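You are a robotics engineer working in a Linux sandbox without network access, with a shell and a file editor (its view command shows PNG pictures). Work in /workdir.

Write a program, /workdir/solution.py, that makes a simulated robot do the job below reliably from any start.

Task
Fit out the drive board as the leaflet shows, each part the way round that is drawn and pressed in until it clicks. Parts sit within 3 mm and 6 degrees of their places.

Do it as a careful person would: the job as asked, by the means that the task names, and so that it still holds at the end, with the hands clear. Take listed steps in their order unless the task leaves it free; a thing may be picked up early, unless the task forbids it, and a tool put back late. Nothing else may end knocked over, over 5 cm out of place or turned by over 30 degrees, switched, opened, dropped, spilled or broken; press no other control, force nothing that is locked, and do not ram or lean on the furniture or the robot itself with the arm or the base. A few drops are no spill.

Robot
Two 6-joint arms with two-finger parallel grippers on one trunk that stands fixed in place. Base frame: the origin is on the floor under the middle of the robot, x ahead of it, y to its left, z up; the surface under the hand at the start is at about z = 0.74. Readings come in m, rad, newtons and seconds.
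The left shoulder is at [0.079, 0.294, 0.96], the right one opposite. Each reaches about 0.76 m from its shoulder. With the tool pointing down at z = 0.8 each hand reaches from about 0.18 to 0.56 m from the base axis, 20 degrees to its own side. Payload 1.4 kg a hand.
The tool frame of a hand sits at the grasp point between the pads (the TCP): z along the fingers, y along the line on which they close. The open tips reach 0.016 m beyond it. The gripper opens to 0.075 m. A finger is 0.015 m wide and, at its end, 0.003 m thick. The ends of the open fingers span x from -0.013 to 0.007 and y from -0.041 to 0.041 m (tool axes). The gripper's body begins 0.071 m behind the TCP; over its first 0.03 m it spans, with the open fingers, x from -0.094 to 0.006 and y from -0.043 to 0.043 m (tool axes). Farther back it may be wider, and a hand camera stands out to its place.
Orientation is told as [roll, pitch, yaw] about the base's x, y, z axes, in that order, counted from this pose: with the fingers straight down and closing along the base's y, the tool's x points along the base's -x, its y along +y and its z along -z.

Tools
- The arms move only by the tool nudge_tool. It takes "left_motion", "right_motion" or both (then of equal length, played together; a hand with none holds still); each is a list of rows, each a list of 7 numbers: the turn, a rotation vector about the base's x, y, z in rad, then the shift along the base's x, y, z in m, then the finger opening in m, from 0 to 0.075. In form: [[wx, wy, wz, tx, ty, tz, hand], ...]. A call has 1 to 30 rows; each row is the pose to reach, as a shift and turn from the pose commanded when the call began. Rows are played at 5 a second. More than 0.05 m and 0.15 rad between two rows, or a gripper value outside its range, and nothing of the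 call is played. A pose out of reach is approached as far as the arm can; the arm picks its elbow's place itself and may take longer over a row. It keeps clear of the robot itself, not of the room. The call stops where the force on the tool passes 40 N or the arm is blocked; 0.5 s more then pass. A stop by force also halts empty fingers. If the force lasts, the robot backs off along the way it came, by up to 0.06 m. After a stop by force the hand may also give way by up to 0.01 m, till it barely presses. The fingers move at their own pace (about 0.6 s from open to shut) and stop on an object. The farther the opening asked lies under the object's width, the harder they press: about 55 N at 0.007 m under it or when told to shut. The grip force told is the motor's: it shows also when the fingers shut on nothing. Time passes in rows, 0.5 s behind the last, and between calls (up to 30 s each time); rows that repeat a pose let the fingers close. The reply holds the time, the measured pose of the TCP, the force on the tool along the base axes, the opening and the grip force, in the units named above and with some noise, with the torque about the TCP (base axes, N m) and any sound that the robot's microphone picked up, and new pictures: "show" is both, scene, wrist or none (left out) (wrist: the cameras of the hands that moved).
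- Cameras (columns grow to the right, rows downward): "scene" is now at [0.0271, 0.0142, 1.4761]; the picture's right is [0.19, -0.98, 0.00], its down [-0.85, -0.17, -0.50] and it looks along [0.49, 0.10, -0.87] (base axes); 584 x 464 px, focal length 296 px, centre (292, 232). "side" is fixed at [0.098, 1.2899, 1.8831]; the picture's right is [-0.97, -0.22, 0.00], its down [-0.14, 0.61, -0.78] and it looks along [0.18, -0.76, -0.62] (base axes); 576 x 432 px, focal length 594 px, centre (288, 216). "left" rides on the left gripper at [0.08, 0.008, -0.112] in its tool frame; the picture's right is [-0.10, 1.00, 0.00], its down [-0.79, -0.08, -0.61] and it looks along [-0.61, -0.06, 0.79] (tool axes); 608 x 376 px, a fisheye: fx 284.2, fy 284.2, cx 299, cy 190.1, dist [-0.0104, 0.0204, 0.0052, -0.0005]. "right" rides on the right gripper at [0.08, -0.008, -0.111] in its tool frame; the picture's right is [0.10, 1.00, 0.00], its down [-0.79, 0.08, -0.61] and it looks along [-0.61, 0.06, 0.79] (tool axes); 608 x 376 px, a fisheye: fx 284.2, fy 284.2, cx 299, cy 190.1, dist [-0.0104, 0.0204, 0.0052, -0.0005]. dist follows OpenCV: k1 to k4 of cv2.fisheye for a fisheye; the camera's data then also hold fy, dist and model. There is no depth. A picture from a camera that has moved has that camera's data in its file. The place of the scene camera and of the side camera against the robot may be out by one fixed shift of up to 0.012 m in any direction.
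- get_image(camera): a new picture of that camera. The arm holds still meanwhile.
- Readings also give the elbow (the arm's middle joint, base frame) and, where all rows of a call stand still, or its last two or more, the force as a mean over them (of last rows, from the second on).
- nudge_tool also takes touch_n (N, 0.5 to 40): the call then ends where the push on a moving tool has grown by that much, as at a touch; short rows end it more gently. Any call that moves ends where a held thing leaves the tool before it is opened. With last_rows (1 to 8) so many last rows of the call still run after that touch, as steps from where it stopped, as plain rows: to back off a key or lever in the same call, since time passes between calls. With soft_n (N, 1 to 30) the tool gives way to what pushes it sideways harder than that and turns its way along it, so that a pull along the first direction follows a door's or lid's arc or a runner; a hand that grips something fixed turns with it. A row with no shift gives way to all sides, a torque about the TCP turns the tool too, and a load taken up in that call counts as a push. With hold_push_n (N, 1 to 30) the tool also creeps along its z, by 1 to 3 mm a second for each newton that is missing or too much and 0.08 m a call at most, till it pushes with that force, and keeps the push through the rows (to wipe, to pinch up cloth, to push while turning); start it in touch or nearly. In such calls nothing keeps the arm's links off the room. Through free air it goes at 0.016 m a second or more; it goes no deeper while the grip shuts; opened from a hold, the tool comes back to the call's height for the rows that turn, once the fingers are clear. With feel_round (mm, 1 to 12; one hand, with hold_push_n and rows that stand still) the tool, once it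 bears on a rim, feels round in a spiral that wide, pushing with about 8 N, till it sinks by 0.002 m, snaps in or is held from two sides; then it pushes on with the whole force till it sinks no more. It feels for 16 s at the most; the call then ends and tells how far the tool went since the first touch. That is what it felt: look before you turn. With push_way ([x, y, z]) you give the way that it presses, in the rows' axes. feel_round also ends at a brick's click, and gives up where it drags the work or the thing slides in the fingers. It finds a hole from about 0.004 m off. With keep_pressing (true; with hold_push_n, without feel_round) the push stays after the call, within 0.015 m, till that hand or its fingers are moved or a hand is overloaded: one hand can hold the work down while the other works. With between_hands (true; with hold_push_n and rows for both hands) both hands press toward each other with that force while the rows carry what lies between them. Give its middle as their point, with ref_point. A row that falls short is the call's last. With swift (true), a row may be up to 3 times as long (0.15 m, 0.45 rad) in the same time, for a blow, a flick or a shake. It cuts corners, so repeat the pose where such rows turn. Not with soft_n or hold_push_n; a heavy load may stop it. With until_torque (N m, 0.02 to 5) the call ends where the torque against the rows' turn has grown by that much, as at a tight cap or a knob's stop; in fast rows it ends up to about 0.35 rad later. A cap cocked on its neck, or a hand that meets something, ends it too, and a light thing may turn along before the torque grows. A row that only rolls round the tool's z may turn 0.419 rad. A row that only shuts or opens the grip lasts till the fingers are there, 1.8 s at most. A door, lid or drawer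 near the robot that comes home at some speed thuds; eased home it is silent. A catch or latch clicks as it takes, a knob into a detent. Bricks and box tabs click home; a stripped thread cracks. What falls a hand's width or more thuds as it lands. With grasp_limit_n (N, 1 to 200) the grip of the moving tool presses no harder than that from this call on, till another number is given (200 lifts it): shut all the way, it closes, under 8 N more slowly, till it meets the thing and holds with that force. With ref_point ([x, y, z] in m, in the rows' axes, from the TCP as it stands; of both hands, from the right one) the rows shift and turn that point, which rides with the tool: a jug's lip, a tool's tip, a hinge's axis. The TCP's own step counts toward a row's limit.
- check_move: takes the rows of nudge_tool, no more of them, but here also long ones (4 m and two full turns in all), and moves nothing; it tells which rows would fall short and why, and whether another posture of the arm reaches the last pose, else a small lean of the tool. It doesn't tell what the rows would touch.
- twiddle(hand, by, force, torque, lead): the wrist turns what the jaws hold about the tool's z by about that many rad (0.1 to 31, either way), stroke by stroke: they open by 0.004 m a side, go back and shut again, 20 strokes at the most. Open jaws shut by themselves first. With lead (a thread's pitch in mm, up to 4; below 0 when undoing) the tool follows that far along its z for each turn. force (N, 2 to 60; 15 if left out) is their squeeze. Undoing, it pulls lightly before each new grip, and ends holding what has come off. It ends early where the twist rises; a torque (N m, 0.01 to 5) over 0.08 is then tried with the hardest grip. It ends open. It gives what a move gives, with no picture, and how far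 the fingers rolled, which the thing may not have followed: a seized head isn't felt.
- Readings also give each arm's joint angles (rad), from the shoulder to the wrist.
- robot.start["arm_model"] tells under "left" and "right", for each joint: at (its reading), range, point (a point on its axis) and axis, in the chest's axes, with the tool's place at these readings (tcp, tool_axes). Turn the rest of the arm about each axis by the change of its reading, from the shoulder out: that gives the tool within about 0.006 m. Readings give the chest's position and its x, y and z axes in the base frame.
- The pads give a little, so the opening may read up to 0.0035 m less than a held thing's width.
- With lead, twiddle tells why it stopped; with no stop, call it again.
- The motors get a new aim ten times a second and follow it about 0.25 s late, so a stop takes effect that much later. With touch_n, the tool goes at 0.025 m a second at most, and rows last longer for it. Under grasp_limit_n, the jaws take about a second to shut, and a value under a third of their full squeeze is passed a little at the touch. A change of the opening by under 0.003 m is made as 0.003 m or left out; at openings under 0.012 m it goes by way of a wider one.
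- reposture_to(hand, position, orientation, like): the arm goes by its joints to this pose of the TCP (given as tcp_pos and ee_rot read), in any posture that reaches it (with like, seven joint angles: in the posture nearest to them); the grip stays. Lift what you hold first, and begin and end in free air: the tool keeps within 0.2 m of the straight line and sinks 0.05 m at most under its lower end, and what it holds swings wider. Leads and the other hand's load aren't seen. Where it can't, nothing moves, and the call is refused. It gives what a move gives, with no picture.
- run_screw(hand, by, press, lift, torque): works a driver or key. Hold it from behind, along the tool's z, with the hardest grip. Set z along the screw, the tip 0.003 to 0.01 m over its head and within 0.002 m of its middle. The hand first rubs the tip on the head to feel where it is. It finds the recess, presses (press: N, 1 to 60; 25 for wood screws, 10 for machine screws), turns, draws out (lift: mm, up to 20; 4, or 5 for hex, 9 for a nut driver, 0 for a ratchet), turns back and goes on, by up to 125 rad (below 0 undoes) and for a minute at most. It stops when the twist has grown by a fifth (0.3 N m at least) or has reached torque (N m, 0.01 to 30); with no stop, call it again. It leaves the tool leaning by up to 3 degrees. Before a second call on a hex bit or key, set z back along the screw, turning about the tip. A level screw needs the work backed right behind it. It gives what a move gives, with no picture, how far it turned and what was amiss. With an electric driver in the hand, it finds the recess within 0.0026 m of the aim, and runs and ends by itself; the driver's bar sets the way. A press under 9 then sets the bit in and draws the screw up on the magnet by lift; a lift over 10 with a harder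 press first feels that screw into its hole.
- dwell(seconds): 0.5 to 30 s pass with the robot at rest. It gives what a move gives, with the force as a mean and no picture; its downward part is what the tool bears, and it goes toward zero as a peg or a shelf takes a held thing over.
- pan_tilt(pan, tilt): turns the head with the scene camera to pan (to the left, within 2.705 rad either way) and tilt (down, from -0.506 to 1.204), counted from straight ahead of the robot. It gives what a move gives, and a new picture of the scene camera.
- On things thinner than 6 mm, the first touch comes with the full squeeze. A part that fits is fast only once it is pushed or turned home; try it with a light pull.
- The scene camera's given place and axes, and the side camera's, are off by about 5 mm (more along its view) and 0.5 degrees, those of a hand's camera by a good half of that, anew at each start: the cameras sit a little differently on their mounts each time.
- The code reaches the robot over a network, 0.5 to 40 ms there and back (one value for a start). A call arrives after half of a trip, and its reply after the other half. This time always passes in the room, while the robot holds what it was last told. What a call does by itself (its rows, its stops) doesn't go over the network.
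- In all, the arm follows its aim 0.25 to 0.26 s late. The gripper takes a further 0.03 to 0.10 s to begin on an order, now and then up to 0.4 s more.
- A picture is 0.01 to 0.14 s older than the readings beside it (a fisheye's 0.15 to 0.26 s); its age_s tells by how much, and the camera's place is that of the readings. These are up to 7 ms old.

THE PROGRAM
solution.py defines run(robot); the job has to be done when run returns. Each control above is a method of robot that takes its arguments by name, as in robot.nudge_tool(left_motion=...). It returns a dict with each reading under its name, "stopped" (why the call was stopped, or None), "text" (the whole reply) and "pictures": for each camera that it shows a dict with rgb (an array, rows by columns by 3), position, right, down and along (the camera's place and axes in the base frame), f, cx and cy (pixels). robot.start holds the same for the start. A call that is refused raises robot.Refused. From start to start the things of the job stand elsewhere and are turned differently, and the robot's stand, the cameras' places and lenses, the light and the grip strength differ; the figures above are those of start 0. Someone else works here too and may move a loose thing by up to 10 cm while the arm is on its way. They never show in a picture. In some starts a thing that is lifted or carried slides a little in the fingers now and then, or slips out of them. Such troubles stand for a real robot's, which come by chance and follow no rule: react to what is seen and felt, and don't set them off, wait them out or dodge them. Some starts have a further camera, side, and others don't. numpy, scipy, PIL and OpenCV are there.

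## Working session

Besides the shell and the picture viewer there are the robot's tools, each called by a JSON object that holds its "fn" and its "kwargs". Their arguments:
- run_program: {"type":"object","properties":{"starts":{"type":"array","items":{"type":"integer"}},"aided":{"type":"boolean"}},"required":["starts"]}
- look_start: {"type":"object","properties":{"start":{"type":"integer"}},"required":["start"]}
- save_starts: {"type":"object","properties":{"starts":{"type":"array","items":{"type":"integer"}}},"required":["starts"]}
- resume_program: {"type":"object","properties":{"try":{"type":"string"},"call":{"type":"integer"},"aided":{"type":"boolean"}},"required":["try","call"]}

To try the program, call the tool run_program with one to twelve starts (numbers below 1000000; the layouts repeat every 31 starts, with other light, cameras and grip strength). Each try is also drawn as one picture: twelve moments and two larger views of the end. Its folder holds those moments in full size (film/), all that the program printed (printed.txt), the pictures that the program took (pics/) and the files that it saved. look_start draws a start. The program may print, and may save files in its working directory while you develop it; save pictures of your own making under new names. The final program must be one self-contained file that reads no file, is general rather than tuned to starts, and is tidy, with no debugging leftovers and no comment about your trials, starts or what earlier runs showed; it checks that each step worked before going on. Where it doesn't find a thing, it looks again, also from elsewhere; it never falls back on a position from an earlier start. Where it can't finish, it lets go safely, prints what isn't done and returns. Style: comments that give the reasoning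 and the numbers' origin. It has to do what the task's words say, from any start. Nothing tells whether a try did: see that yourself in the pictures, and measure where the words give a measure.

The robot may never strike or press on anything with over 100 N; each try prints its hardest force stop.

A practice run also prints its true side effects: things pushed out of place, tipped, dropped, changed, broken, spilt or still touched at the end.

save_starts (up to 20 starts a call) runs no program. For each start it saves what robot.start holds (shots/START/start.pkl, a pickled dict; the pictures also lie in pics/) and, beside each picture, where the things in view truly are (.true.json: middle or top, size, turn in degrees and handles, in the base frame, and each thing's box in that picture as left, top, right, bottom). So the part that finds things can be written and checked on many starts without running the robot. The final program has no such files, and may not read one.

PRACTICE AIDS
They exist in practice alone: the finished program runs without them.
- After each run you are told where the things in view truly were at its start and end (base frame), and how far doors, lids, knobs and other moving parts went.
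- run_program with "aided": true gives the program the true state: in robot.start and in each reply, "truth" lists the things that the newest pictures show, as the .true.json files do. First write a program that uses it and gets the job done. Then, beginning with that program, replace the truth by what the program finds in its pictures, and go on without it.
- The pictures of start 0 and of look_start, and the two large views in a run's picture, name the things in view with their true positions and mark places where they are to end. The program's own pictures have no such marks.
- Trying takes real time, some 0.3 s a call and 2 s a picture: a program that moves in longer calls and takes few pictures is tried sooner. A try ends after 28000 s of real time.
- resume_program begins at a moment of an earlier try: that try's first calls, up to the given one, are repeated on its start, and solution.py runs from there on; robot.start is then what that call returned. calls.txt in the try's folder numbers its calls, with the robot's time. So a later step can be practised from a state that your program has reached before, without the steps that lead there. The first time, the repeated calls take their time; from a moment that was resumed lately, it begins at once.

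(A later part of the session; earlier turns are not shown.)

```bash
cd /workdir && cat src/f_plan.py
```

```text
# ---------------------------------------------------------------- room for the hand


def surface_points(solids, spacing):
    """Points about that far apart (mm) on the edges and faces of convex solids."""
    points = []
    for s in solids:
        for a, b, c in s.points[ConvexHull(s.points).simplices]:
            n = int(max(np.linalg.norm(b - a), np.linalg.norm(c - a)) / (0.3 * spacing * MM)) + 1
            u, v = np.array([(i, j) for i in range(n + 1) for j in range(n + 1 - i)]).T[..., None] / n
            points.append(a + u * (b - a) + v * (c - a))
    points = np.vstack([s.points for s in solids] + points)
    corners = sum(len(s.points) for s in solids)
    spread = np.unique(np.round(points / (spacing * MM)), axis=0, return_index=True)[1]
    return points[np.union1d(np.arange(corners), spread)]


# The hand's outline as the other hand's camera shows it from the side, and as the robot's description gives it.
TIP_RINGS = [(16, 3, 7, -7), (4.5, 5, 7, -13), (-14, 8.5, 7, -33.5)]
ROOT_RINGS = [(-14, 8.5, 7, -33.5), (-32.5, 16, 7, -53.5), (-39.5, 19, 7, -63.5)], [(-40, 19, 7, -64), (-46, 23, 7, -94), (-62, 24, 7, -94)]
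FINGERS = {side: Shape([s for rings in (TIP_RINGS, *ROOT_RINGS) for s in finger_solids(side, rings)], 100) for side in (1, -1)}
PALM = Shape([box((-94, 7), 86, (-101, -62), "finger"), box((-72, -16), 56, (-190, -101), "finger"),
              box((-16, 70), 10, (-130, -118), "finger"), box((67, 95), 40, (-126, -98), "finger")], 100)
TIP, ROOT = surface_points(FINGERS[1].solids[:2], 6), surface_points(FINGERS[1].solids[2:], 16)
BODY = surface_points(PALM.solids, 18)


def whole_hand(T, opening):
    return [(FINGERS[side], T @ pose(p=EY * side * opening / 2)) for side in (1, -1)] + [(PALM, T)]


@functools.lru_cache(64)
def hand_points(opening):
    """Points on the finger tips, and on the rest of the hand, in the tool's frame."""
    def pair(points):
        points = points + EY * opening / 2
        return np.vstack([points, points * [1, -1, 1]])
    return pair(TIP), np.vstack([pair(ROOT), BODY])


class Relief:
    """The height of everything on the bench, on a 1 mm grid. What is above it can be reached from straight above."""

    CORNER, SIZE = np.array([-0.1, -0.9]), (1200, 1800)

    def __init__(self, scene, ground=BENCH):
        self.heights, self.grown = np.full(self.SIZE, BENCH, np.float32), {}
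        solids = [carry(T, s.points) for shape, T in scene for s in shape.solids]
        for points in sorted(solids, key=lambda p: p[:, 2].max()):
            outline = cv2.convexHull(np.int32(np.round((points[:, 1::-1] - self.CORNER[::-1]) / MM)))
            cv2.fillConvexPoly(self.heights, outline, float(points[:, 2].max()))
        np.maximum(self.heights, ground, out=self.heights)

    def room(self, points, margin):
        """How high the lowest of the points (last but one axis) is over anything within the margin (mm) beside it."""
        cell = max(margin // 6, 1)
        if margin not in self.grown:
            coarse = cv2.dilate(self.heights, np.ones((cell, cell)), anchor=(0, 0))[::cell, ::cell]
            disc = cv2.getStructuringElement(cv2.MORPH_ELLIPSE, (2 * (margin // cell) + 1,) * 2)
            self.grown[margin] = cv2.dilate(coarse, disc)
        i, j = (np.clip(((points[..., k] - self.CORNER[k]) / MM + 0.5).astype(int), 0, self.SIZE[k] - 1) for k in (0, 1))
        return (points[..., 2] - self.grown[margin][i // cell, j // cell]).min(-1, initial=1)

    def free_spots(self, region, count):
        """Places on the bare bench within a region (rows of its corners) that are farthest from anything else."""
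        inside = np.zeros(self.SIZE, np.uint8)
        cv2.fillConvexPoly(inside, np.int32((region[:, 1::-1] - self.CORNER[::-1]) / MM), 1)
        room = cv2.distanceTransform(np.uint8(self.heights < BENCH + MM), cv2.DIST_L2, 5) * inside
        spots = []
        while len(spots) < count and room.max() > 30:
            i, j = np.unravel_index(room.argmax(), room.shape)
            spots.append(np.r_[self.CORNER + np.array([i, j]) * MM, BENCH])
            cv2.circle(room, (int(j), int(i)), 70, 0, -1)
        return spots


def arm_points(side, q):
    """Middles of balls, 50 mm in radius, that cover the forearm and the wrist's motors."""
    frames = link_frames(side, q)
    forearm = [frames[2, :3, 3] + f * (frames[3, :3, 3] - frames[2, :3, 3]) for f in (0.4, 0.6, 0.8, 1)]
    return np.array(forearm + [frames[4, :3, 3], carry(frames[4], (0.04, 0, 0))])


# ---------------------------------------------------------------- ways to hold a part


def box_clearance(solid, places, points):
    """For each place, how far some points about it stay from a box."""
    low, high = solid.points.min(0), solid.points.max(0)
    apart = np.abs(np.float32(places - (low + high) / 2).T[..., None] + np.float32(points).T[:, None])
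    return (apart - np.float32(high - low)[:, None, None] / 2).max(0).min(1)


def finger_section(z):
    """A finger's thickness and the x of its back (mm) at a height z (mm) of the tool's frame."""
    rings = np.array(TIP_RINGS + ROOT_RINGS[0][1:] + ROOT_RINGS[1])[::-1]
    return np.interp(z, rings[:, 0], rings[:, 1]), np.interp(z, rings[:, 0], rings[:, 3])


def hand_clearance(points, opening):
    """Roughly how far (m) the nearest of some points (last but one axis, in the tool's frame) is from the hand."""
    x, y, z = np.moveaxis(points / MM, -1, 0)
    thick, back = finger_section(z)
    out = np.abs(y) - opening / 2 / MM
    finger = np.maximum.reduce([x - 7, 0.75 * (back - x), -out, out - thick, z - 16])
    body = np.maximum.reduce([x - 7, -94 - x, np.abs(y) - 43, z + 62])
    camera = np.maximum.reduce([x - 95, -x, np.abs(y) - 25, z + 98])
    return np.minimum.reduce([finger, body, camera]).min(-1) * MM


class Holds:
    """The ways to hold one kind of part: tool poses in the part's frame, with the width and a cost for each.

    The jaws close on two faces of a block, and the tool may lean any way about that axis. For each lean the pads are
    laid as far over the faces as the bench, in each resting pose, the socket, or room for a second hand allow.
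    """

    def __init__(self, kind):
        depth = max(seat.depth for seat in SEATS if seat.kind is kind)
        floors = np.array([T[2] for T, _ in kind.rests])
        found = []
        for (block, axis, plugging), sign, lean in itertools.product(kind.grips, (1, -1), np.arange(-180, 180, 6) * DEG):
            low, high = block.points.min(0), block.points.max(0)
            closing, face = np.eye(3)[axis], np.delete(np.eye(3), axis, 0)
            way = np.array([np.sin(lean), -np.cos(lean)]) @ face
            R = np.c_[np.cross(sign * closing, way), sign * closing, way]
            middle, width, size = (low + high) / 2, (high - low)[axis], face @ (high - low)

            def grid(reach, step):
                spans = [np.arange(-(r // step), r // step + 0.5) * step for r in reach]
                return middle + np.stack(np.meshgrid(*spans), -1).reshape(-1, 2) @ face

            places, samples = grid(size / 2 + 8 * MM, 1.5 * MM) - 9 * MM * way, grid(size / 2 - 0.3 * MM, 2.3 * MM)
            x, _, z = np.moveaxis(np.float32(samples @ R / MM) - np.float32(places @ R / MM)[:, None], -1, 0)
            covered = (z < 16) & (z > -6) & (x < 7) & (x > np.minimum(-7 - 0.52 * (16 - z), 1.1 * z - 18))
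            area = covered.sum(1) * 2.3 ** 2
            places, covered, area = places[area > 30], covered[area > 30], area[area > 30]
            pads = covered @ samples / covered.sum(1)[:, None]
            # A push goes straight through pads that lie over the block's middle; beside it, it would turn the part.
            cost = 60 / np.minimum(area, 200) + 0.04 * np.abs((pads - middle) @ face[0]) / MM + (plugging is None)
            tips, rest = (points @ R.T for points in hand_points(width + 2 * MM))
            for solid in kind.shape.solids:
                if np.abs(solid.points[:, axis] - middle[axis]).max() > width / 2 + 0.1 * MM:
                    cost += np.array([np.inf, 0.5, 0])[np.digitize(box_clearance(solid, places, tips), (1.5 * MM, 4 * MM))]
            room = np.minimum((tips @ floors[:, :3].T).min(0), (rest @ floors[:, :3].T).min(0) - 3 * MM)
            room = places @ floors[:, :3].T + floors[:, 3] + room
            lowest = places[:, 2] + tips[:, 2].min()
            wishes = [[column] for column in room.T]
            if plugging is not None:
                wishes += [[column, lowest - depth - MM] for column in room.T] + [[lowest - depth - MM]]
                wishes += [[column, low[2] + 9 * MM - pads[:, 2]] for column in room.T] + [[lowest - high[2] + 15 * MM]]
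            chosen = set()
            for wish, need in itertools.product(wishes, (1.5 * MM, 4.5 * MM)):
                fitting = np.where(np.min(wish, 0) > need, cost, np.inf)
                if len(fitting) and fitting.min() < np.inf:
                    chosen.add(fitting.argmin())
            # A leaning hand bends under the push and sees the socket at a flat angle.
            seating = np.inf if plugging is None or way[2] > -0.62 else plugging + 8 * (1 + way[2])
            found += [(pose(R, places[k]), width, cost[k], seating, room[k] > MM) for k in chosen]
        self.T, self.width, self.cost, self.seating, self.clears_bench = (np.array(column) for column in zip(*found))
        self.takers = np.flatnonzero((self.seating < 1.7) & (self.cost < 0.8))

    def passing_costs(self, giver, width):
        """The cost of taking the part with each of the takers' holds, while another hand holds it like this."""
        relative = inverse(giver) @ self.T[self.takers]
        clearance = np.full(len(self.takers), np.inf)
        for taken in np.unique(self.width[self.takers]):
            which = np.flatnonzero(self.width[self.takers] == taken)
            for own, other in ((width, taken + PASSING_PLAY), (width, taken), (width + PASSING_PLAY, taken)):
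                for points in hand_points(other)[:1 + (other > taken)]:
                    which = which[clearance[which] > 2 * MM]
                    clearance[which] = np.minimum(clearance[which], hand_clearance(carry_all(relative[which], points), own))
        return np.where(clearance > 2 * MM, PASSING + 2 * np.exp(-np.abs(clearance) / (2.5 * MM)), np.inf)

    def passing(self):
        costs = np.full((len(self.T), len(self.takers)), np.inf)
        for k in np.flatnonzero(self.clears_bench.any(1) & (self.seating > 1.7) & (self.cost < 1)):
            costs[k] = self.passing_costs(self.T[k], self.width[k])
        return costs


@functools.cache
def holds_of(kind):
    """All fuses have one shape."""
    return holds_of(BLUE) if kind in (GREEN, YELLOW) else Holds(kind)


# ---------------------------------------------------------------- choosing arm, hold and regrasps

HOVER = 0.04  # the hand comes straight down, and goes straight up, over this height
STANDOFF = pose(p=-0.07 * EZ)  # from here a hand comes up to the other one, and to here it draws back
PASSING_PLAY = 0.011  # by this much the jaws stand open while a part goes from hand to hand
# The cost of setting a part down once, and of passing it to the other hand, against 1 for a tight or stretched grasp.
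REGRASP, PASSING = 2.5, 1.8


def pose_costs(arm, relief, tools, widths):
    """The cost of each tool pose: 0 at ease, more near a joint's stop or other things, infinite where it can't be."""
    ease = np.minimum(arm.ease(tools), arm.ease(pose(p=0.6 * HOVER * EZ) @ tools))
    cost = np.where(ease > 0.02, 1.5 * np.exp(-np.maximum(ease, 0) / 0.1), np.inf)
    widths = np.broadcast_to(widths, len(tools))
    for width in np.unique(widths):
        for play, tip_margin, margin, height, price in ((7, 2, 6, 3.5 * MM, np.inf), (14, 4, 14, 8 * MM, 0.7)):
            which = np.flatnonzero((widths == width) & (cost < np.inf))
            tips, rest = (carry_all(tools[which], points) for points in hand_points(width + play * MM))
            cost[which[(relief.room(tips, tip_margin) < MM) | (relief.room(rest, margin) < height)]] += price
    return cost


class Pick:
    """A way to take a part: the hold's number, the tool's pose in the part's frame and the width that the jaws span."""

    def __init__(self, cost, arm, number, hold, span):
        self.cost, self.arm, self.number, self.hold, self.span = cost, arm, number, hold, span


class Plan:
    """The cheapest ways to bring a part to its seat: straight, through the other hand, or by way of the bench.

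    A part that lies on its side is taken from above and passed to the other hand, which takes it by its head.
    Costs are tables by arm and hold.
    """

    def __init__(self, arms, seat, board, relief, spots, dislike):
        self.arms, self.seat, self.kind, self.relief, self.holds = arms, seat, seat.kind, relief, holds_of(seat.kind)
        self.goals = [board @ seat.T, board @ seat.T @ HALF_TURN][:1 + seat.kind.either_way]
        self.spots, self.dislike, self.cost = spots, dislike, self.holds.cost + dislike
        seating = [self.seat_costs(arm, self.holds.T, self.holds.width).min(0) for arm in arms]
        self.seated = np.array(seating) + self.holds.seating + self.cost

    def seat_costs(self, arm, holds, widths):
        return np.array([pose_costs(arm, self.relief, goal @ holds, widths) for goal in self.goals])

    def passed(self):
        return (self.holds.passing + self.seated[::-1, None, self.holds.takers]).min(2, initial=np.inf) + self.cost

    def staging(self):
        """Resting poses on free spots, the cost of going on from each, and that of going there with each hold."""
        stages, costs = [np.zeros((0, 4, 4))], [np.zeros((0, *self.cost.shape))]
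        for number, (rest, tip) in enumerate(self.kind.rests):
            usable = np.flatnonzero(self.holds.clears_bench[:, number])
            if tip < 20 * DEG or not len(usable) or not self.spots:
                continue
            rest = shifted(rest, -carry(rest, self.kind.middle) * [1, 1, 0])
            lying = np.array([pose(turn(EZ * a), spot) @ rest for spot in self.spots for a in np.arange(0, 360, 30) * DEG])
            tools, widths = (lying[:, None] @ self.holds.T[usable]).reshape(-1, 4, 4), np.tile(self.holds.width[usable], len(lying))
            cost = np.full((len(lying), *self.cost.shape), np.inf)
            for k, arm in enumerate(self.arms):
                cost[:, k, usable] = pose_costs(arm, self.relief, tools, widths).reshape(len(lying), -1) + 0.1 / tip
            stages.append(lying)
            costs.append(cost)
        costs, staged = np.concatenate(costs), np.inf
        for _ in range(3):
            onward = (costs + np.minimum(np.minimum(self.seated, self.passed), staged)).min((1, 2), initial=30) + REGRASP
            staged = (costs + onward[:, None, None]).min(0, initial=np.inf) + self.cost
        return np.concatenate(stages), onward, staged

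    def pick(self, T, aside):
        """The best way to take the part at pose T; with aside, only to put it down again."""
        holds = self.holds
        here = np.array([pose_costs(arm, self.relief, T @ holds.T, holds.width) for arm in self.arms])
        total = here + (np.inf if aside else self.seated)
        if here.min() < np.inf and not aside and total.min() > PASSING + 1:
            total = np.minimum(total, here + self.passed)
        if here.min() < np.inf and total.min() > REGRASP + self.seated.min() + 1.5:
            total = np.minimum(total, here + self.staging[2])
        k, number = np.unravel_index(total.argmin(), total.shape)
        best = Pick(total.min(), self.arms[k], number, holds.T[number], holds.width[number])
        if best.cost > REGRASP + self.seated.min() + 5 and self.kind is not CARD:
            return min([best] + [self.askew(T, a * DEG) for a in (12, -12, 24, -24, 36, -36)], key=lambda pick: pick.cost)
        return best

    def askew(self, T, angle):
        """Where the hand can't get square to a part, it takes it askew, which is good enough to move it on the bench."""
        tools = turned(T, EZ * angle, carry(T, self.kind.middle)) @ self.holds.T
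        points = carry(T, surface_points(self.kind.shape.solids, 5))
        lowest = carry_all(tools, TIP * [1, 0, 1])[..., 2].min(1)
        across = np.abs(np.einsum("hpa,ha->hp", points - tools[:, None, :3, 3], tools[:, :3, 1]))
        spans = np.ceil(np.where(points[:, 2] > lowest[:, None] - MM, across, 0).max(1) / (1.5 * MM)) * 3 * MM
        total = np.array([pose_costs(arm, self.relief, tools, spans) for arm in self.arms]) + self.staging[2]
        total[:, (spans > WIDEST - 0.01) | (np.abs(tools[:, 2, 1]) > 0.2)] = np.inf
        k, number = np.unravel_index(total.argmin(), total.shape)
        return Pick(total.min() + 1.5 + 4 * abs(angle), self.arms[k], number, inverse(T) @ tools[number], spans[number])

    def seat_pose(self, arm):
        """The cost of plugging in the part as the arm truly holds it, and the part's pose when it is home."""
        costs = self.seat_costs(arm, arm.hold[None], arm.width)[:, 0] + self.holds.seating[arm.meant]
        return costs.min() + self.dislike[self.arms.index(arm), arm.meant], self.goals[costs.argmin()]

    def takers(self, arm):
        """Holds with which the other hand could take the part and plug it in, each with its cost, the best first."""
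        costs = self.holds.passing_costs(arm.hold, arm.width) + self.seated[self.arms.index(arm.other), self.holds.takers]
        return [(costs[k], self.holds.takers[k]) for k in np.argsort(costs)[:8] if costs[k] < np.inf]

    def stage_pose(self, arm):
        """The cost of going on by way of the bench, and where to set the part down."""
        stages, onward, _ = self.staging
        # If the part sits so that the fingers would touch down first, it is let go from a little higher.
        for drop in (0, 0.003, 0.007):
            costs = pose_costs(arm, self.relief, pose(p=EZ * (drop + MM)) @ stages @ arm.hold, arm.width) + onward
            if costs.min(initial=np.inf) < 30:
                return costs.min() + drop / 0.005, shifted(stages[costs.argmin()], EZ * drop)
        # With no resting pose for this hold, it is let go just over the bench from an upright hand and topples.
        points = np.vstack([carry(inverse(arm.hold), self.kind.shape.corners), *hand_points(arm.width)])
        axes = attitudes(range(-90, 91, 30), (0,))
        tools = poses(axes[:, None], np.reshape(self.spots, (-1, 3)) + EZ * (points[:, 2].max() + 2.5 * MM))
        costs = pose_costs(arm, self.relief, tools, arm.width) + 3 * REGRASP
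        return (costs.min(), tools[costs.argmin()] @ inverse(arm.hold)) if len(costs) else (np.inf, None)


def meeting_pose(giver, hold, relief):
    """Where to hold a part so that the other hand can take it with that hold: low, at ease, the arms well apart."""
    turns = Rotation.random(4000, random_state=0).as_matrix()
    turns = turns[((turns @ giver.hold[:3, 2])[:, 2] < 0) & ((turns @ hold[:3, 2])[:, 2] < 0)]
    places = np.array(list(itertools.product((0.3, 0.36, 0.42), (-0.07, 0, 0.07), BENCH + np.array([0.11, 0.15, 0.2]))))
    meetings = poses(turns[:, None], places - (turns @ giver.load.kind.middle)[:, None])
    hands = [(giver, giver.hold), (giver.other, hold)]
    cost = 6 * meetings[:, 2, 3] + 3 * meetings[:, 0, 3]
    for arm, H in hands:
        ease = np.minimum(arm.ease(meetings @ H), arm.ease(meetings @ H @ STANDOFF))
        cost += np.where(ease > 0.1, 3 * np.exp(-np.maximum(ease, 0) / 0.25), np.inf) + arm.side * (meetings @ H)[:, 1, 2]
    hand = np.vstack(hand_points(0.045))
    for k in np.argsort(cost)[:300]:
        T = meetings[k]
        if cost[k] < np.inf and all(is_free(relief, arm, T @ H @ back, hand) for arm, H in hands for back in (np.eye(4), STANDOFF)):
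            if cdist(*(arm_points(arm.side, joints_for(arm.side, T @ H)) for arm, H in hands)).min() > 0.16:
                return T
    return None


# ---------------------------------------------------------------- sliding a part that no grasp can reach

# Shut fingers reach 0.1 m farther than a grasp, since they may lean far over with the camera rolled to the side.
STROKING = attitudes(range(-45, 46, 15), range(20, 66, 5), (0, 45, -45, 70, -70, 90, -90, 110, -110))
GRASPING = attitudes((-20, 0, 20), range(0, 46, 9))
STROKE_CELL = 0.008


def lowest_tips(axes):
    """For each attitude, the point of the shut finger tips (in the tool's frame) that touches down first."""
    corners = np.array([(x, y, 16) for x in (7, -7) for y in (3, -3)]) * MM
    weight = np.exp(-(corners @ axes[:, 2].T).T / (0.3 * MM))
    return weight @ corners / weight.sum(1, keepdims=True)


def stroke_costs(arm, relief, axes, points):
    """The cost of resting the shut tips on each point (columns) in each attitude (rows). The elbow may be nearly straight."""
    tools = poses(axes[:, None], points - np.einsum("nab,nb->na", axes, lowest_tips(axes))[:, None])
    ease = arm.ease(tools) + 0.15
    cost, which = np.full(len(tools), np.inf), np.flatnonzero(ease > 0)
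    tips, rest = (carry_all(tools[which], points[::2]) for points in hand_points(0))
    room = np.minimum(relief.room(tips, 2), relief.room(rest, 6) - 3 * MM)
    cost[which] = np.where(room > MM, 2 * np.exp(-ease[which] / 0.15) + np.exp(-np.abs(room) / (3 * MM)), np.inf)
    return cost.reshape(len(axes), -1)


def plan_stroke(arms, thing, relief):
    """A straight slide under the finger tips, toward the nearest place where a hand can grasp: arm, attitude, way."""
    points = carry(thing.T, thing.kind.shape.corners)
    start = np.r_[carry(thing.T, thing.kind.weight_centre)[:2], points[:, 2].max()]
    steps = np.arange(-30, 31) * STROKE_CELL
    cells = start + np.stack(np.broadcast_arrays(steps[:, None], steps[None], 0), -1)
    floor = cells * [1, 1, 0] + EZ * (BENCH + MM)
    # The part may rub along the board where it has to, but the way leads through the open where there is room.
    rubbing, narrow = (relief.room(floor[..., None, :], margin) < 0 for margin in (16, 26))
    rubbing[29:32, 29:32] = False
    open_cells = np.argwhere(~rubbing & (cells[..., 0] > 0.25))
    distance, reached = np.full(rubbing.shape, np.inf), np.zeros(rubbing.shape, bool)
    for arm in arms:
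        towards = outward(arm.side, start)
        axes, at = towards @ GRASPING, cells[tuple(open_cells.T)]
        height = BENCH + max(2.5 * MM, start[2] - BENCH - 0.018)
        tips = np.einsum("nab,nb->na", axes, lowest_tips(axes))
        tools = poses(axes[:, None], at * [1, 1, 0] + EZ * height - tips[:, None] * EZ - axes[:, None, :, 2] * [0.013, 0.013, 0])
        graspable = pose_costs(arm, relief, tools, round(2 * thing.kind.radius, 3)).reshape(len(axes), -1).min(0) < 1.4
        distance[tuple(open_cells[graspable].T)] = 0
        reached[tuple(open_cells.T)] |= np.linalg.norm((at - shoulder(arm.side))[:, :2], axis=1) < 0.735
    # Where it lies no grasp was found, whatever this rough test says.
    distance[np.linalg.norm(cells - start, axis=-1) < 0.025] = np.inf
    toll = np.where(reached, 1 + narrow, np.inf)
    for _ in range(90):
        distance = np.minimum(distance, toll + minimum_filter(distance, footprint=[[0, 1, 0], [1, 1, 1], [0, 1, 0]]))
        distance = np.minimum(distance, 1.41 * toll + minimum_filter(distance, 3))
    best = (np.inf, None, None, None)
    for arm in arms:
        axes = outward(arm.side, start) @ STROKING
        at_start = stroke_costs(arm, relief, axes, start[None])[:, 0]
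        order = np.argsort(at_start)[:60]
        axes = axes[order[at_start[order] < np.inf]]
        for angle in np.arange(0, 360, 15) * DEG if len(axes) else ():
            way = np.arange(19)[:, None] * [np.cos(angle), np.sin(angle), 0]
            index = tuple(np.round(30 + way[:, :2]).astype(int).T)
            left = distance[index] + 0.4 * np.cumsum(toll[index])
            way = start + STROKE_CELL * way[:(np.cumsum(left == np.inf) == 0).sum()]
            if len(way) > 3 and left[3:len(way)].min() < min(left[0], best[0]):
                total = np.maximum.accumulate(stroke_costs(arm, relief, axes, way), 1)[:, 3:] * 2 + left[3:len(way)]
                k, end = np.unravel_index(total.argmin(), total.shape)
                if total.min() < best[0] and left[end + 3] < left[0]:
                    best = total.min(), arm, axes[k], way[:end + 4]
    return best[1:]
```

```bash
cd /workdir && cat src/g_bench.py
```

```text
# ---------------------------------------------------------------- what is where

# The robot's own mounting slab and the feet of its arms, in the base frame.
ROBOT = Shape([box((-70, 175), 930, (740, 880), "grey", edges=False)]
              + [box((0, 125), about(y, 120), (880, 1050), "grey", edges=False) for y in (-300, 300)])
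# The work area about the board, in its frame. Beside it stand the tools of other jobs, up to 0.1 m tall.
AREA = np.array([(-0.26, -0.44), (0.25, 0.4)])
NEIGHBOURS = Shape([box((-140, 400), ys, (-28, 72), "grey", edges=False) for ys in ((-800, -455), (425, 800))])
MAT = Shape([box((-240, 150), (-440, 280), (-29, -28), "mat", edges=False)])
NEXT_TABLE = Shape([box((-255, 400), (303, 800), (-29, -28), "white", edges=False)])
LEAFLET_SLOPE = np.tan(60 * DEG)
# What there is to find, the big things first, since they explain much of the pictures.
WANTED = {TRAY: 1, HOLDER: 1, STAND: 1, CARD: 1, RED: 3, PURPLE: 3, BLUE: 1, GREEN: 1, YELLOW: 1, JUMPER: 1, RELAY: 2}
# Agreement with the pictures from which a pose is believed, and from which no other one is sought.
CONVINCING, CERTAIN = 0.3, 0.62
ANY_WAY = Rotation.random(700, random_state=1).as_matrix()  # no way of lying is much over 20 degrees from one of these


class Thing:
    def __init__(self, kind, T):
        self.kind, self.T, self.seat = kind, T, None
        self.sure = True  # False once a picture has shown that it isn't here any more
        self.facing = 0  # the evidence so far that it is this way round

    @property
    def middle(self):
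        return carry(self.T, self.kind.middle)

    def check_way_round(self, views, others):
        """A driver's outline is the same both ways round, so its stripe is weighed by itself."""
        if self.kind in (RED, PURPLE):
            patches = [Patch(view, self.middle, self.kind.radius, MM, others, size=40) for view in views]
            self.facing += sum(patch.preference(self.kind.shape, self.T, self.T @ HALF_TURN) for patch in patches)
            if self.facing < 0:
                self.T, self.facing = self.T @ HALF_TURN, -self.facing


def settled(kind, T):
    """The nearest pose in which a part lies still on the bench."""
    rest = max(kind.rests, key=lambda pair: pair[0][2, :3] @ T[2, :3])[0]
    R = Rotation.align_vectors([EZ], [T[:3, :3] @ rest[2, :3]])[0].as_matrix() @ T[:3, :3]
    return pose(R, np.r_[(carry(T, kind.middle) - R @ kind.middle)[:2], BENCH + rest[2, 3]])


def bench_grid(xs, ys):
    return np.stack(np.broadcast_arrays(xs[:, None], ys[None], BENCH), -1)


class Bench:
    """The robot's knowledge of the work place. All poses are in one frame, which is tied to the board once found."""

    def __init__(self):
        self.board, self.things, self.ground = None, [], Relief([(ROBOT, np.eye(4))])
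        self.views = []  # the pictures that were taken since a thing was last moved

    def loose(self):
        return [t for t in self.things if t.kind.grips and not t.seat]

    def lacks(self, kind):
        return WANTED[kind] - sum(t.kind is kind for t in self.things)

    def is_filled(self, seat):
        return any(t.seat is seat for t in self.things)

    def take(self, thing):
        self.things.remove(thing)
        self.views = []

    def scene(self, *without):
        return [(BOARD, self.board), (NEXT_TABLE, self.board)] + [(t.kind.shape, t.T) for t in self.things if t not in without]

    def relief(self, *without, seated=()):
        if self.board is None:
            return self.ground
        return Relief(self.scene(*without) + [(seat.kind.shape, self.board @ seat.T) for seat in seated], self.ground.heights)

    def find_board(self, view):
        """The board's place to about 0.02 m, from the head's camera. Most of the bench ahead is mat."""
        ahead = bench_grid(np.arange(0.3, 0.65, 0.01), np.arange(-0.4, 0.3, 0.01)).reshape(-1, 3)
        view.rgb = view.raw * np.float32(PALETTE[MAT_FACE] / usual_colour(view.sample(view.project(ahead), view.raw)))
        T = pose(p=(0.5, 0, BENCH + BOARD_HEIGHT))
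        for reach, turns in ((0.25, [0]), (0.04, range(-9, 10, 3))):
            patch = Patch(view, T[:3, 3], 0.17, reach, size=45)
            mean, _, T = max((patch.slide(BOARD, twisted(T, np.r_[EZ * a * DEG, 0, 0, 0])) for a in turns),
                             key=lambda match: match[1])
        self.board = T
        return mean

    def find_leaflets(self, view):
        """The leaflets are big white sheets on ramps behind the board. The head's camera shows where their feet are."""
        step = 4 * MM
        xs, ys = self.board[0, 3] + np.arange(0.13, 0.45, step), self.board[1, 3] + np.arange(-0.6, 0.268, step)
        lightness, redness, _ = np.moveaxis(tone(view.sample(view.project(bench_grid(xs, ys)))) - LOOK_TONES[MAT_FACE, 0], -1, 0)
        _, labels, stats, _ = cv2.connectedComponentsWithStats(np.uint8((redness > 0.08) & (lightness > -0.1)))
        sheets = (labels > 0) & (stats[labels, cv2.CC_STAT_AREA] * step ** 2 > 0.008)
        feet = median_filter(np.where(sheets.any(0), xs[sheets.argmax(0)], xs[-1]), 23, mode="nearest") - 6 * MM
        x, y = (corner + np.arange(size) * MM for corner, size in zip(Relief.CORNER, Relief.SIZE))
        ramps = np.clip((x[:, None] - np.interp(y, ys, feet, right=xs[-1])) * LEAFLET_SLOPE, 0, 0.3)
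        self.ground = Relief([(ROBOT, np.eye(4)), (NEIGHBOURS, self.board)], np.float32(BENCH + ramps))

    def balance(self, view):
        """Scale the picture's colours so that the mat, and the board where it fills the view, look as usual."""
        height, width = view.raw.shape[:2]
        uv = np.stack(np.meshgrid(np.arange(5, width, 9), np.arange(5, height, 9)), -1).reshape(-1, 2)
        uv = uv[view.shows(uv, 25)]
        faces = faces_of(cast(view.with_hand(self.scene() + [(MAT, self.board)]), view.T[:3, 3], view.rays(uv)))
        colours = view.raw[uv[:, 1], uv[:, 0]]
        on_mat, on_board = faces == MAT_FACE, faces == PCB_FACE
        if on_mat.sum() > 40:
            gain = PALETTE[MAT_FACE] / usual_colour(colours[on_mat])
        elif on_board.sum() > 40:
            gain = view.gain * PALETTE[PCB_FACE, 1] / np.median(colours[on_board, 1] * view.gain[1])
        else:
            gain = view.gain
        if view.reliable_gain:
            # From picture to picture only the exposure changes, and by less than a third.
            gain = view.gain * np.clip(np.mean(gain / view.gain), 0.75, 1.33)
        view.rgb = view.raw * np.float32(gain)
        return gain

    def aim_at_board(self, view):
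        """Turn a camera whose direction is some degrees off till the board is where the picture shows it."""
        for reach in (0.07, 0.015):
            patch = Patch(view, self.board[:3, 3], 0.17, reach, size=50)
            sight = unit(self.board[:3, 3] - view.T[:3, 3])
            rolls = [turn(sight * a * reach / 0.07 * DEG) for a in range(-8, 9, 2)]
            found = [(patch.best(BOARD, pose(R @ self.board[:3, :3], self.board[:3, 3])), R) for R in rolls]
            (_, _, pixel), roll = max(found, key=lambda pair: pair[0][1])
            view.T = pose(roll.T @ turn(np.cross(view.rays(pixel)[0], sight)) @ view.T[:3, :3], view.T[:3, 3])

    def locate_camera(self, arm, view, others=(), reaches=(4, 2)):
        """Fit the board in a hand's picture. That gives the camera's true pose, which the arm learns from."""
        tool = view.T @ inverse(arm.mount)
        lever = np.eye(6)
        lever[3:, :3] = np.cross(self.board[:3, 3] - tool[:3, 3], np.eye(3))
        doubt = 4 * lever @ arm.errors.doubt(view.reading) @ lever.T
        loose = [(t.kind.shape, t.T) for t in self.things] + list(others)
        fit = fit_edges([view], BOARD, self.board, np.linalg.inv(doubt), loose, reaches)
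        if fit.share > 0.2 and fit.share * fit.count > 40:
            view.T = self.board @ inverse(fit.T) @ view.T
            covariance = np.linalg.inv(lever.T @ fit.information @ lever + stiffness(30, 100))
            arm.errors.learn(view.reading, view.T @ inverse(arm.mount), covariance)
            arm.local = twist_between(arm.errors.true(view.reading), view.T @ inverse(arm.mount))
            return fit
        return None

    def spots(self, view, kind):
        """Points on the bench or the board where a picture shows a kind's colour unexplained, with their strength."""
        height, width = view.raw.shape[:2]
        uv = np.stack(np.meshgrid(np.arange(0, width, 2), np.arange(0, height, 2)), -1)
        rays, tones = view.rays(uv), tone(view.rgb[::2, ::2])
        hits = cast(view.with_hand(self.scene()), view.T[:3, 3], rays)
        depth = np.minimum(hits[0], (BENCH - view.T[2, 3]) / np.minimum(rays[:, 2], -1e-3))
        points = view.T[:3, 3] + rays * (depth + 0.008 / np.minimum(rays[:, 2], -0.3))[:, None]
        on_board = carry(inverse(self.board), points)[:, :2]
        usable = ((on_board > AREA[0]) & (on_board < AREA[1])).all(1) & (hits[1] < len(self.scene()))
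        usable = view.shows(uv) & (usable & (self.ground.room(points[:, None], 1) > 0)).reshape(uv.shape[:2])
        face = 2 * MATERIALS.index(kind.colour)
        own = np.maximum(likeness(tones, face), likeness(tones, face + 1))
        other = ordinariness(tones, faces_of(hits).reshape(uv.shape[:2]))
        blur = 0.007 * view.f[0] / 2 / max(1.2 * (view.T[2, 3] - BENCH), 0.15)
        strength = cv2.GaussianBlur(np.float32(usable * own / (own + 3 * other + 0.2)), (0, 0), blur)
        peaks = (strength == cv2.dilate(strength, np.ones((7, 7)))) & (strength > 0.08) & usable
        return [(strength.flat[k], points[k]) for k in np.flatnonzero(peaks)]

    def best_views(self, kind, point):
        """Up to three near pictures in which little hides a point."""
        radius, worth = 0.6 * min(kind.radius, 0.04), []
        ring = point + radius * np.array([(0, 0, 0.3), (1, 0, 0), (-1, 0, 0), (0, 1, 0), (0, -1, 0)])
        for view in self.views:
            to = ring - view.T[:3, 3]
            depth = cast(view.with_hand(self.scene()), view.T[:3, 3], unit(to))[0]
            seen = view.shows(view.project(ring), 5) & (depth > np.linalg.norm(to, axis=1) - radius)
            worth.append(seen.mean() ** 3 / np.linalg.norm(to[0]))
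        return [self.views[k] for k in np.argsort(worth)[::-1][:3] if worth[k] > 0.3 * max(worth)]

    def slots(self, kind):
        """Poses in which a part may stand upright in something."""
        if kind is CARD:
            in_stand = [t.T @ way @ IN_STAND for t in self.things if t.kind is STAND for way in (np.eye(4), HALF_TURN)]
            return in_stand + [self.board @ SEATS[0].T]
        return [self.board @ seat.T for seat in SEATS if seat.kind is kind]

    def best_fit(self, kind, views, guesses, prior):
        """Fit each guess and choose the best. Outside a slot, a pose that cuts into something counts less."""
        others, relief, found = self.scene(), self.relief(), []
        core = kind.middle + 0.88 * (outline_of(kind) - kind.middle)
        for T in guesses:
            T = fit_part(views, kind, T, prior, others, (6, 3)).T
            slotted = any(gap(T, slot) < (0.014, 0) and T[2, 2] > 0.95 for slot in self.slots(kind))
            sunk = 0 if slotted else max(-relief.room(carry(T, core), 0) - MM, 0)
            found.append((agreement(views, kind, T, others) - min(sunk / 0.015, 0.4), T))
        return max(found, key=lambda pair: pair[0])

    def examine(self, kind, point, views):
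        """How well the pictures agree with a thing lying near a point, or standing in a slot there, and its pose."""
        guesses = [T for T in self.slots(kind) if np.linalg.norm((T[:3, 3] - point)[:2]) < kind.radius]
        for view in views[:2]:
            found = []
            for rest, _ in kind.distinct_rests:
                middle = carry(rest, kind.middle)
                patch = Patch(view, np.r_[point[:2], BENCH + middle[2]], kind.radius, max(0.02, 0.9 * kind.radius), self.scene())
                # Steps of heading that move the thing's ends by about 6 mm.
                for heading in np.linspace(0, 2 * np.pi, 4 * int(kind.radius / 0.004), endpoint=False):
                    T = pose(turn(EZ * heading), np.r_[point[:2], BENCH]) @ shifted(rest, -middle * [1, 1, 0])
                    found.append(patch.slide(kind.shape, T)[1:])
            guesses += [T for _, T in sorted(found, key=lambda guess: -guess[0])[:4]]
        return self.best_fit(kind, views, guesses, stiffness((0.5, 0.5, 8), (4, 4, 0.7)))

    def examine_freely(self, kind, point, views, lying):
        """The same for a part that leans on something or has fallen on the board. Two pictures give its height."""
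        patches = [Patch(view, point, kind.radius, 0.02, self.scene(), size=14) for view in views[:2]]
        guesses = []
        for R in ANY_WAY:
            T = pose(R, point - R @ kind.middle)
            normal, pull, total = 0.02 * np.eye(3), 0.02 * point, 0
            for patch in patches:
                _, score, pixel = patch.best(kind.shape, T)
                ray = patch.view.rays(pixel)[0]
                across = np.eye(3) - np.outer(ray, ray)
                normal, pull, total = normal + across, pull + across @ patch.view.T[:3, 3], total + score
            T = shifted(T, np.linalg.solve(normal, pull) - point)
            guesses.append((total, shifted(T, EZ * max(BENCH - carry(T, kind.shape.corners)[:, 2].min(), 0))))
        guesses = [T for _, T in sorted(guesses, key=lambda guess: -guess[0])[:10]] + [lying, shifted(lying, 3 * MM * EZ)]
        prior = stiffness(8, 3)
        return self.best_fit(kind, views, [fit_part(views, kind, T, prior, self.scene(), (6,)).T for T in guesses], prior)

    def search(self, kind, hints):
        """The poses at which the pictures show things of a kind that are not known yet, the clearest first."""
        count, found, tried = self.lacks(kind), [], []
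        known = [t.middle for t in self.things if t.kind.colour == kind.colour]
        spots = sorted((spot for view in self.views for spot in self.spots(view, kind)), key=lambda spot: -spot[0])

        def is_new(point, others, apart=0.8 * kind.radius):
            return all(np.linalg.norm((point - other)[:2]) > apart for other in others)

        def distinct():
            found.sort(key=lambda match: -match[0])
            middles = [carry(match[1], kind.middle) for match in found]
            return [match for k, match in enumerate(found) if is_new(middles[k], known + middles[:k])]

        for point in hints + [point for _, point in spots]:
            certain = [carry(T, kind.middle) for score, T, *_ in distinct() if score > CERTAIN]
            if len(tried) < count + 4 and is_new(point, known + certain) and is_new(point, tried, 0.018):
                tried.append(point)
                if views := self.best_views(kind, point + 0.005 * EZ):
                    found.append((*self.examine(kind, point, views), point, views))
        relief = self.relief()
        for score, T, point, views in sorted(found, key=lambda match: -match[0])[:count + 2] if kind.grips else ():
            wanted = sum(match[0] > max(score, CERTAIN) for match in distinct()) < count
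            if wanted and relief.room(carry(T, outline_of(kind)) * [1, 1, 0] + EZ * (BENCH + MM), 3) < 0:
                # More freedom lets a wrong pose fit better too, so a part is only taken to lean if that is clearly better.
                score, T = self.examine_freely(kind, carry(T, kind.middle) if score > CONVINCING else point, views, T)
                found.append((score - 0.06, T, point, views))
        return [(score, T, views) for score, T, _, views in distinct()]

    def review(self):
        """Find again what has moved, and find what is lacking."""
        doubted = [t for t in self.things if not t.sure]
        if any(t.kind is CARD and not t.seat and t.T[2, 2] > 0.95 for t in doubted):
            doubted += [t for t in self.things if t.kind is STAND]
        self.things = [t for t in self.things if t not in doubted]
        for kind in filter(self.lacks, WANTED):
            before = [t for t in doubted if t.kind is kind]
            hints = [t.middle for t in before] + [t.middle for t in self.things if (kind, t.kind) == (CARD, STAND)]
            for score, T, views in self.search(kind, hints)[:self.lacks(kind)]:
                if score > CONVINCING:
                    thing = Thing(kind, T)
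                    thing.seat = next((t.seat for t in before if np.linalg.norm(t.middle - thing.middle) < 3 * MM), None)
                    thing.check_way_round(views, self.scene())
                    self.things.append(thing)


@functools.cache
def outline_of(kind):
    return surface_points(kind.shape.solids, 5)


def fit_part(views, kind, T, prior, others, reaches):
    """fit_edges with the prior taken about the part's middle and not about its origin."""
    lever = np.eye(6)
    lever[3:, :3] = np.cross(T[:3, :3] @ kind.middle, np.eye(3))
    return fit_edges(views, kind.shape, T, lever.T @ prior @ lever, others, reaches)


def agreement(views, kind, T, others):
    """How well a pose explains the pictures, by its colours and by its edges."""
    colours, edges = [], []
    for view in views:
        colours.append(Patch(view, carry(T, kind.middle), kind.radius, MM, others).best(kind.shape, T)[0])
        found = Edges(view, kind.shape, T, others, 2)
        edges.append(found.match(T, 1.0)[1][~found.crease])
    return 0.2 * np.mean(colours) + np.hstack(edges).sum() / max(len(np.hstack(edges)), 20)


# Slips of a part in the jaws, in the tool's frame: turns about the pads' middle, and shifts, mostly out of the jaws.
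SLIPS = np.array([shifted(turned(np.eye(4), EY * a * DEG, 8 * MM * EZ), np.array([x, 0, z]) * MM)
                  for a in range(-30, 31, 10) for x in (-5, 0, 5) for z in (-4, 0, 4, 8)])
SLIP_SUSPECTED, SLIP_MARGIN = 0.3, 0.06
```

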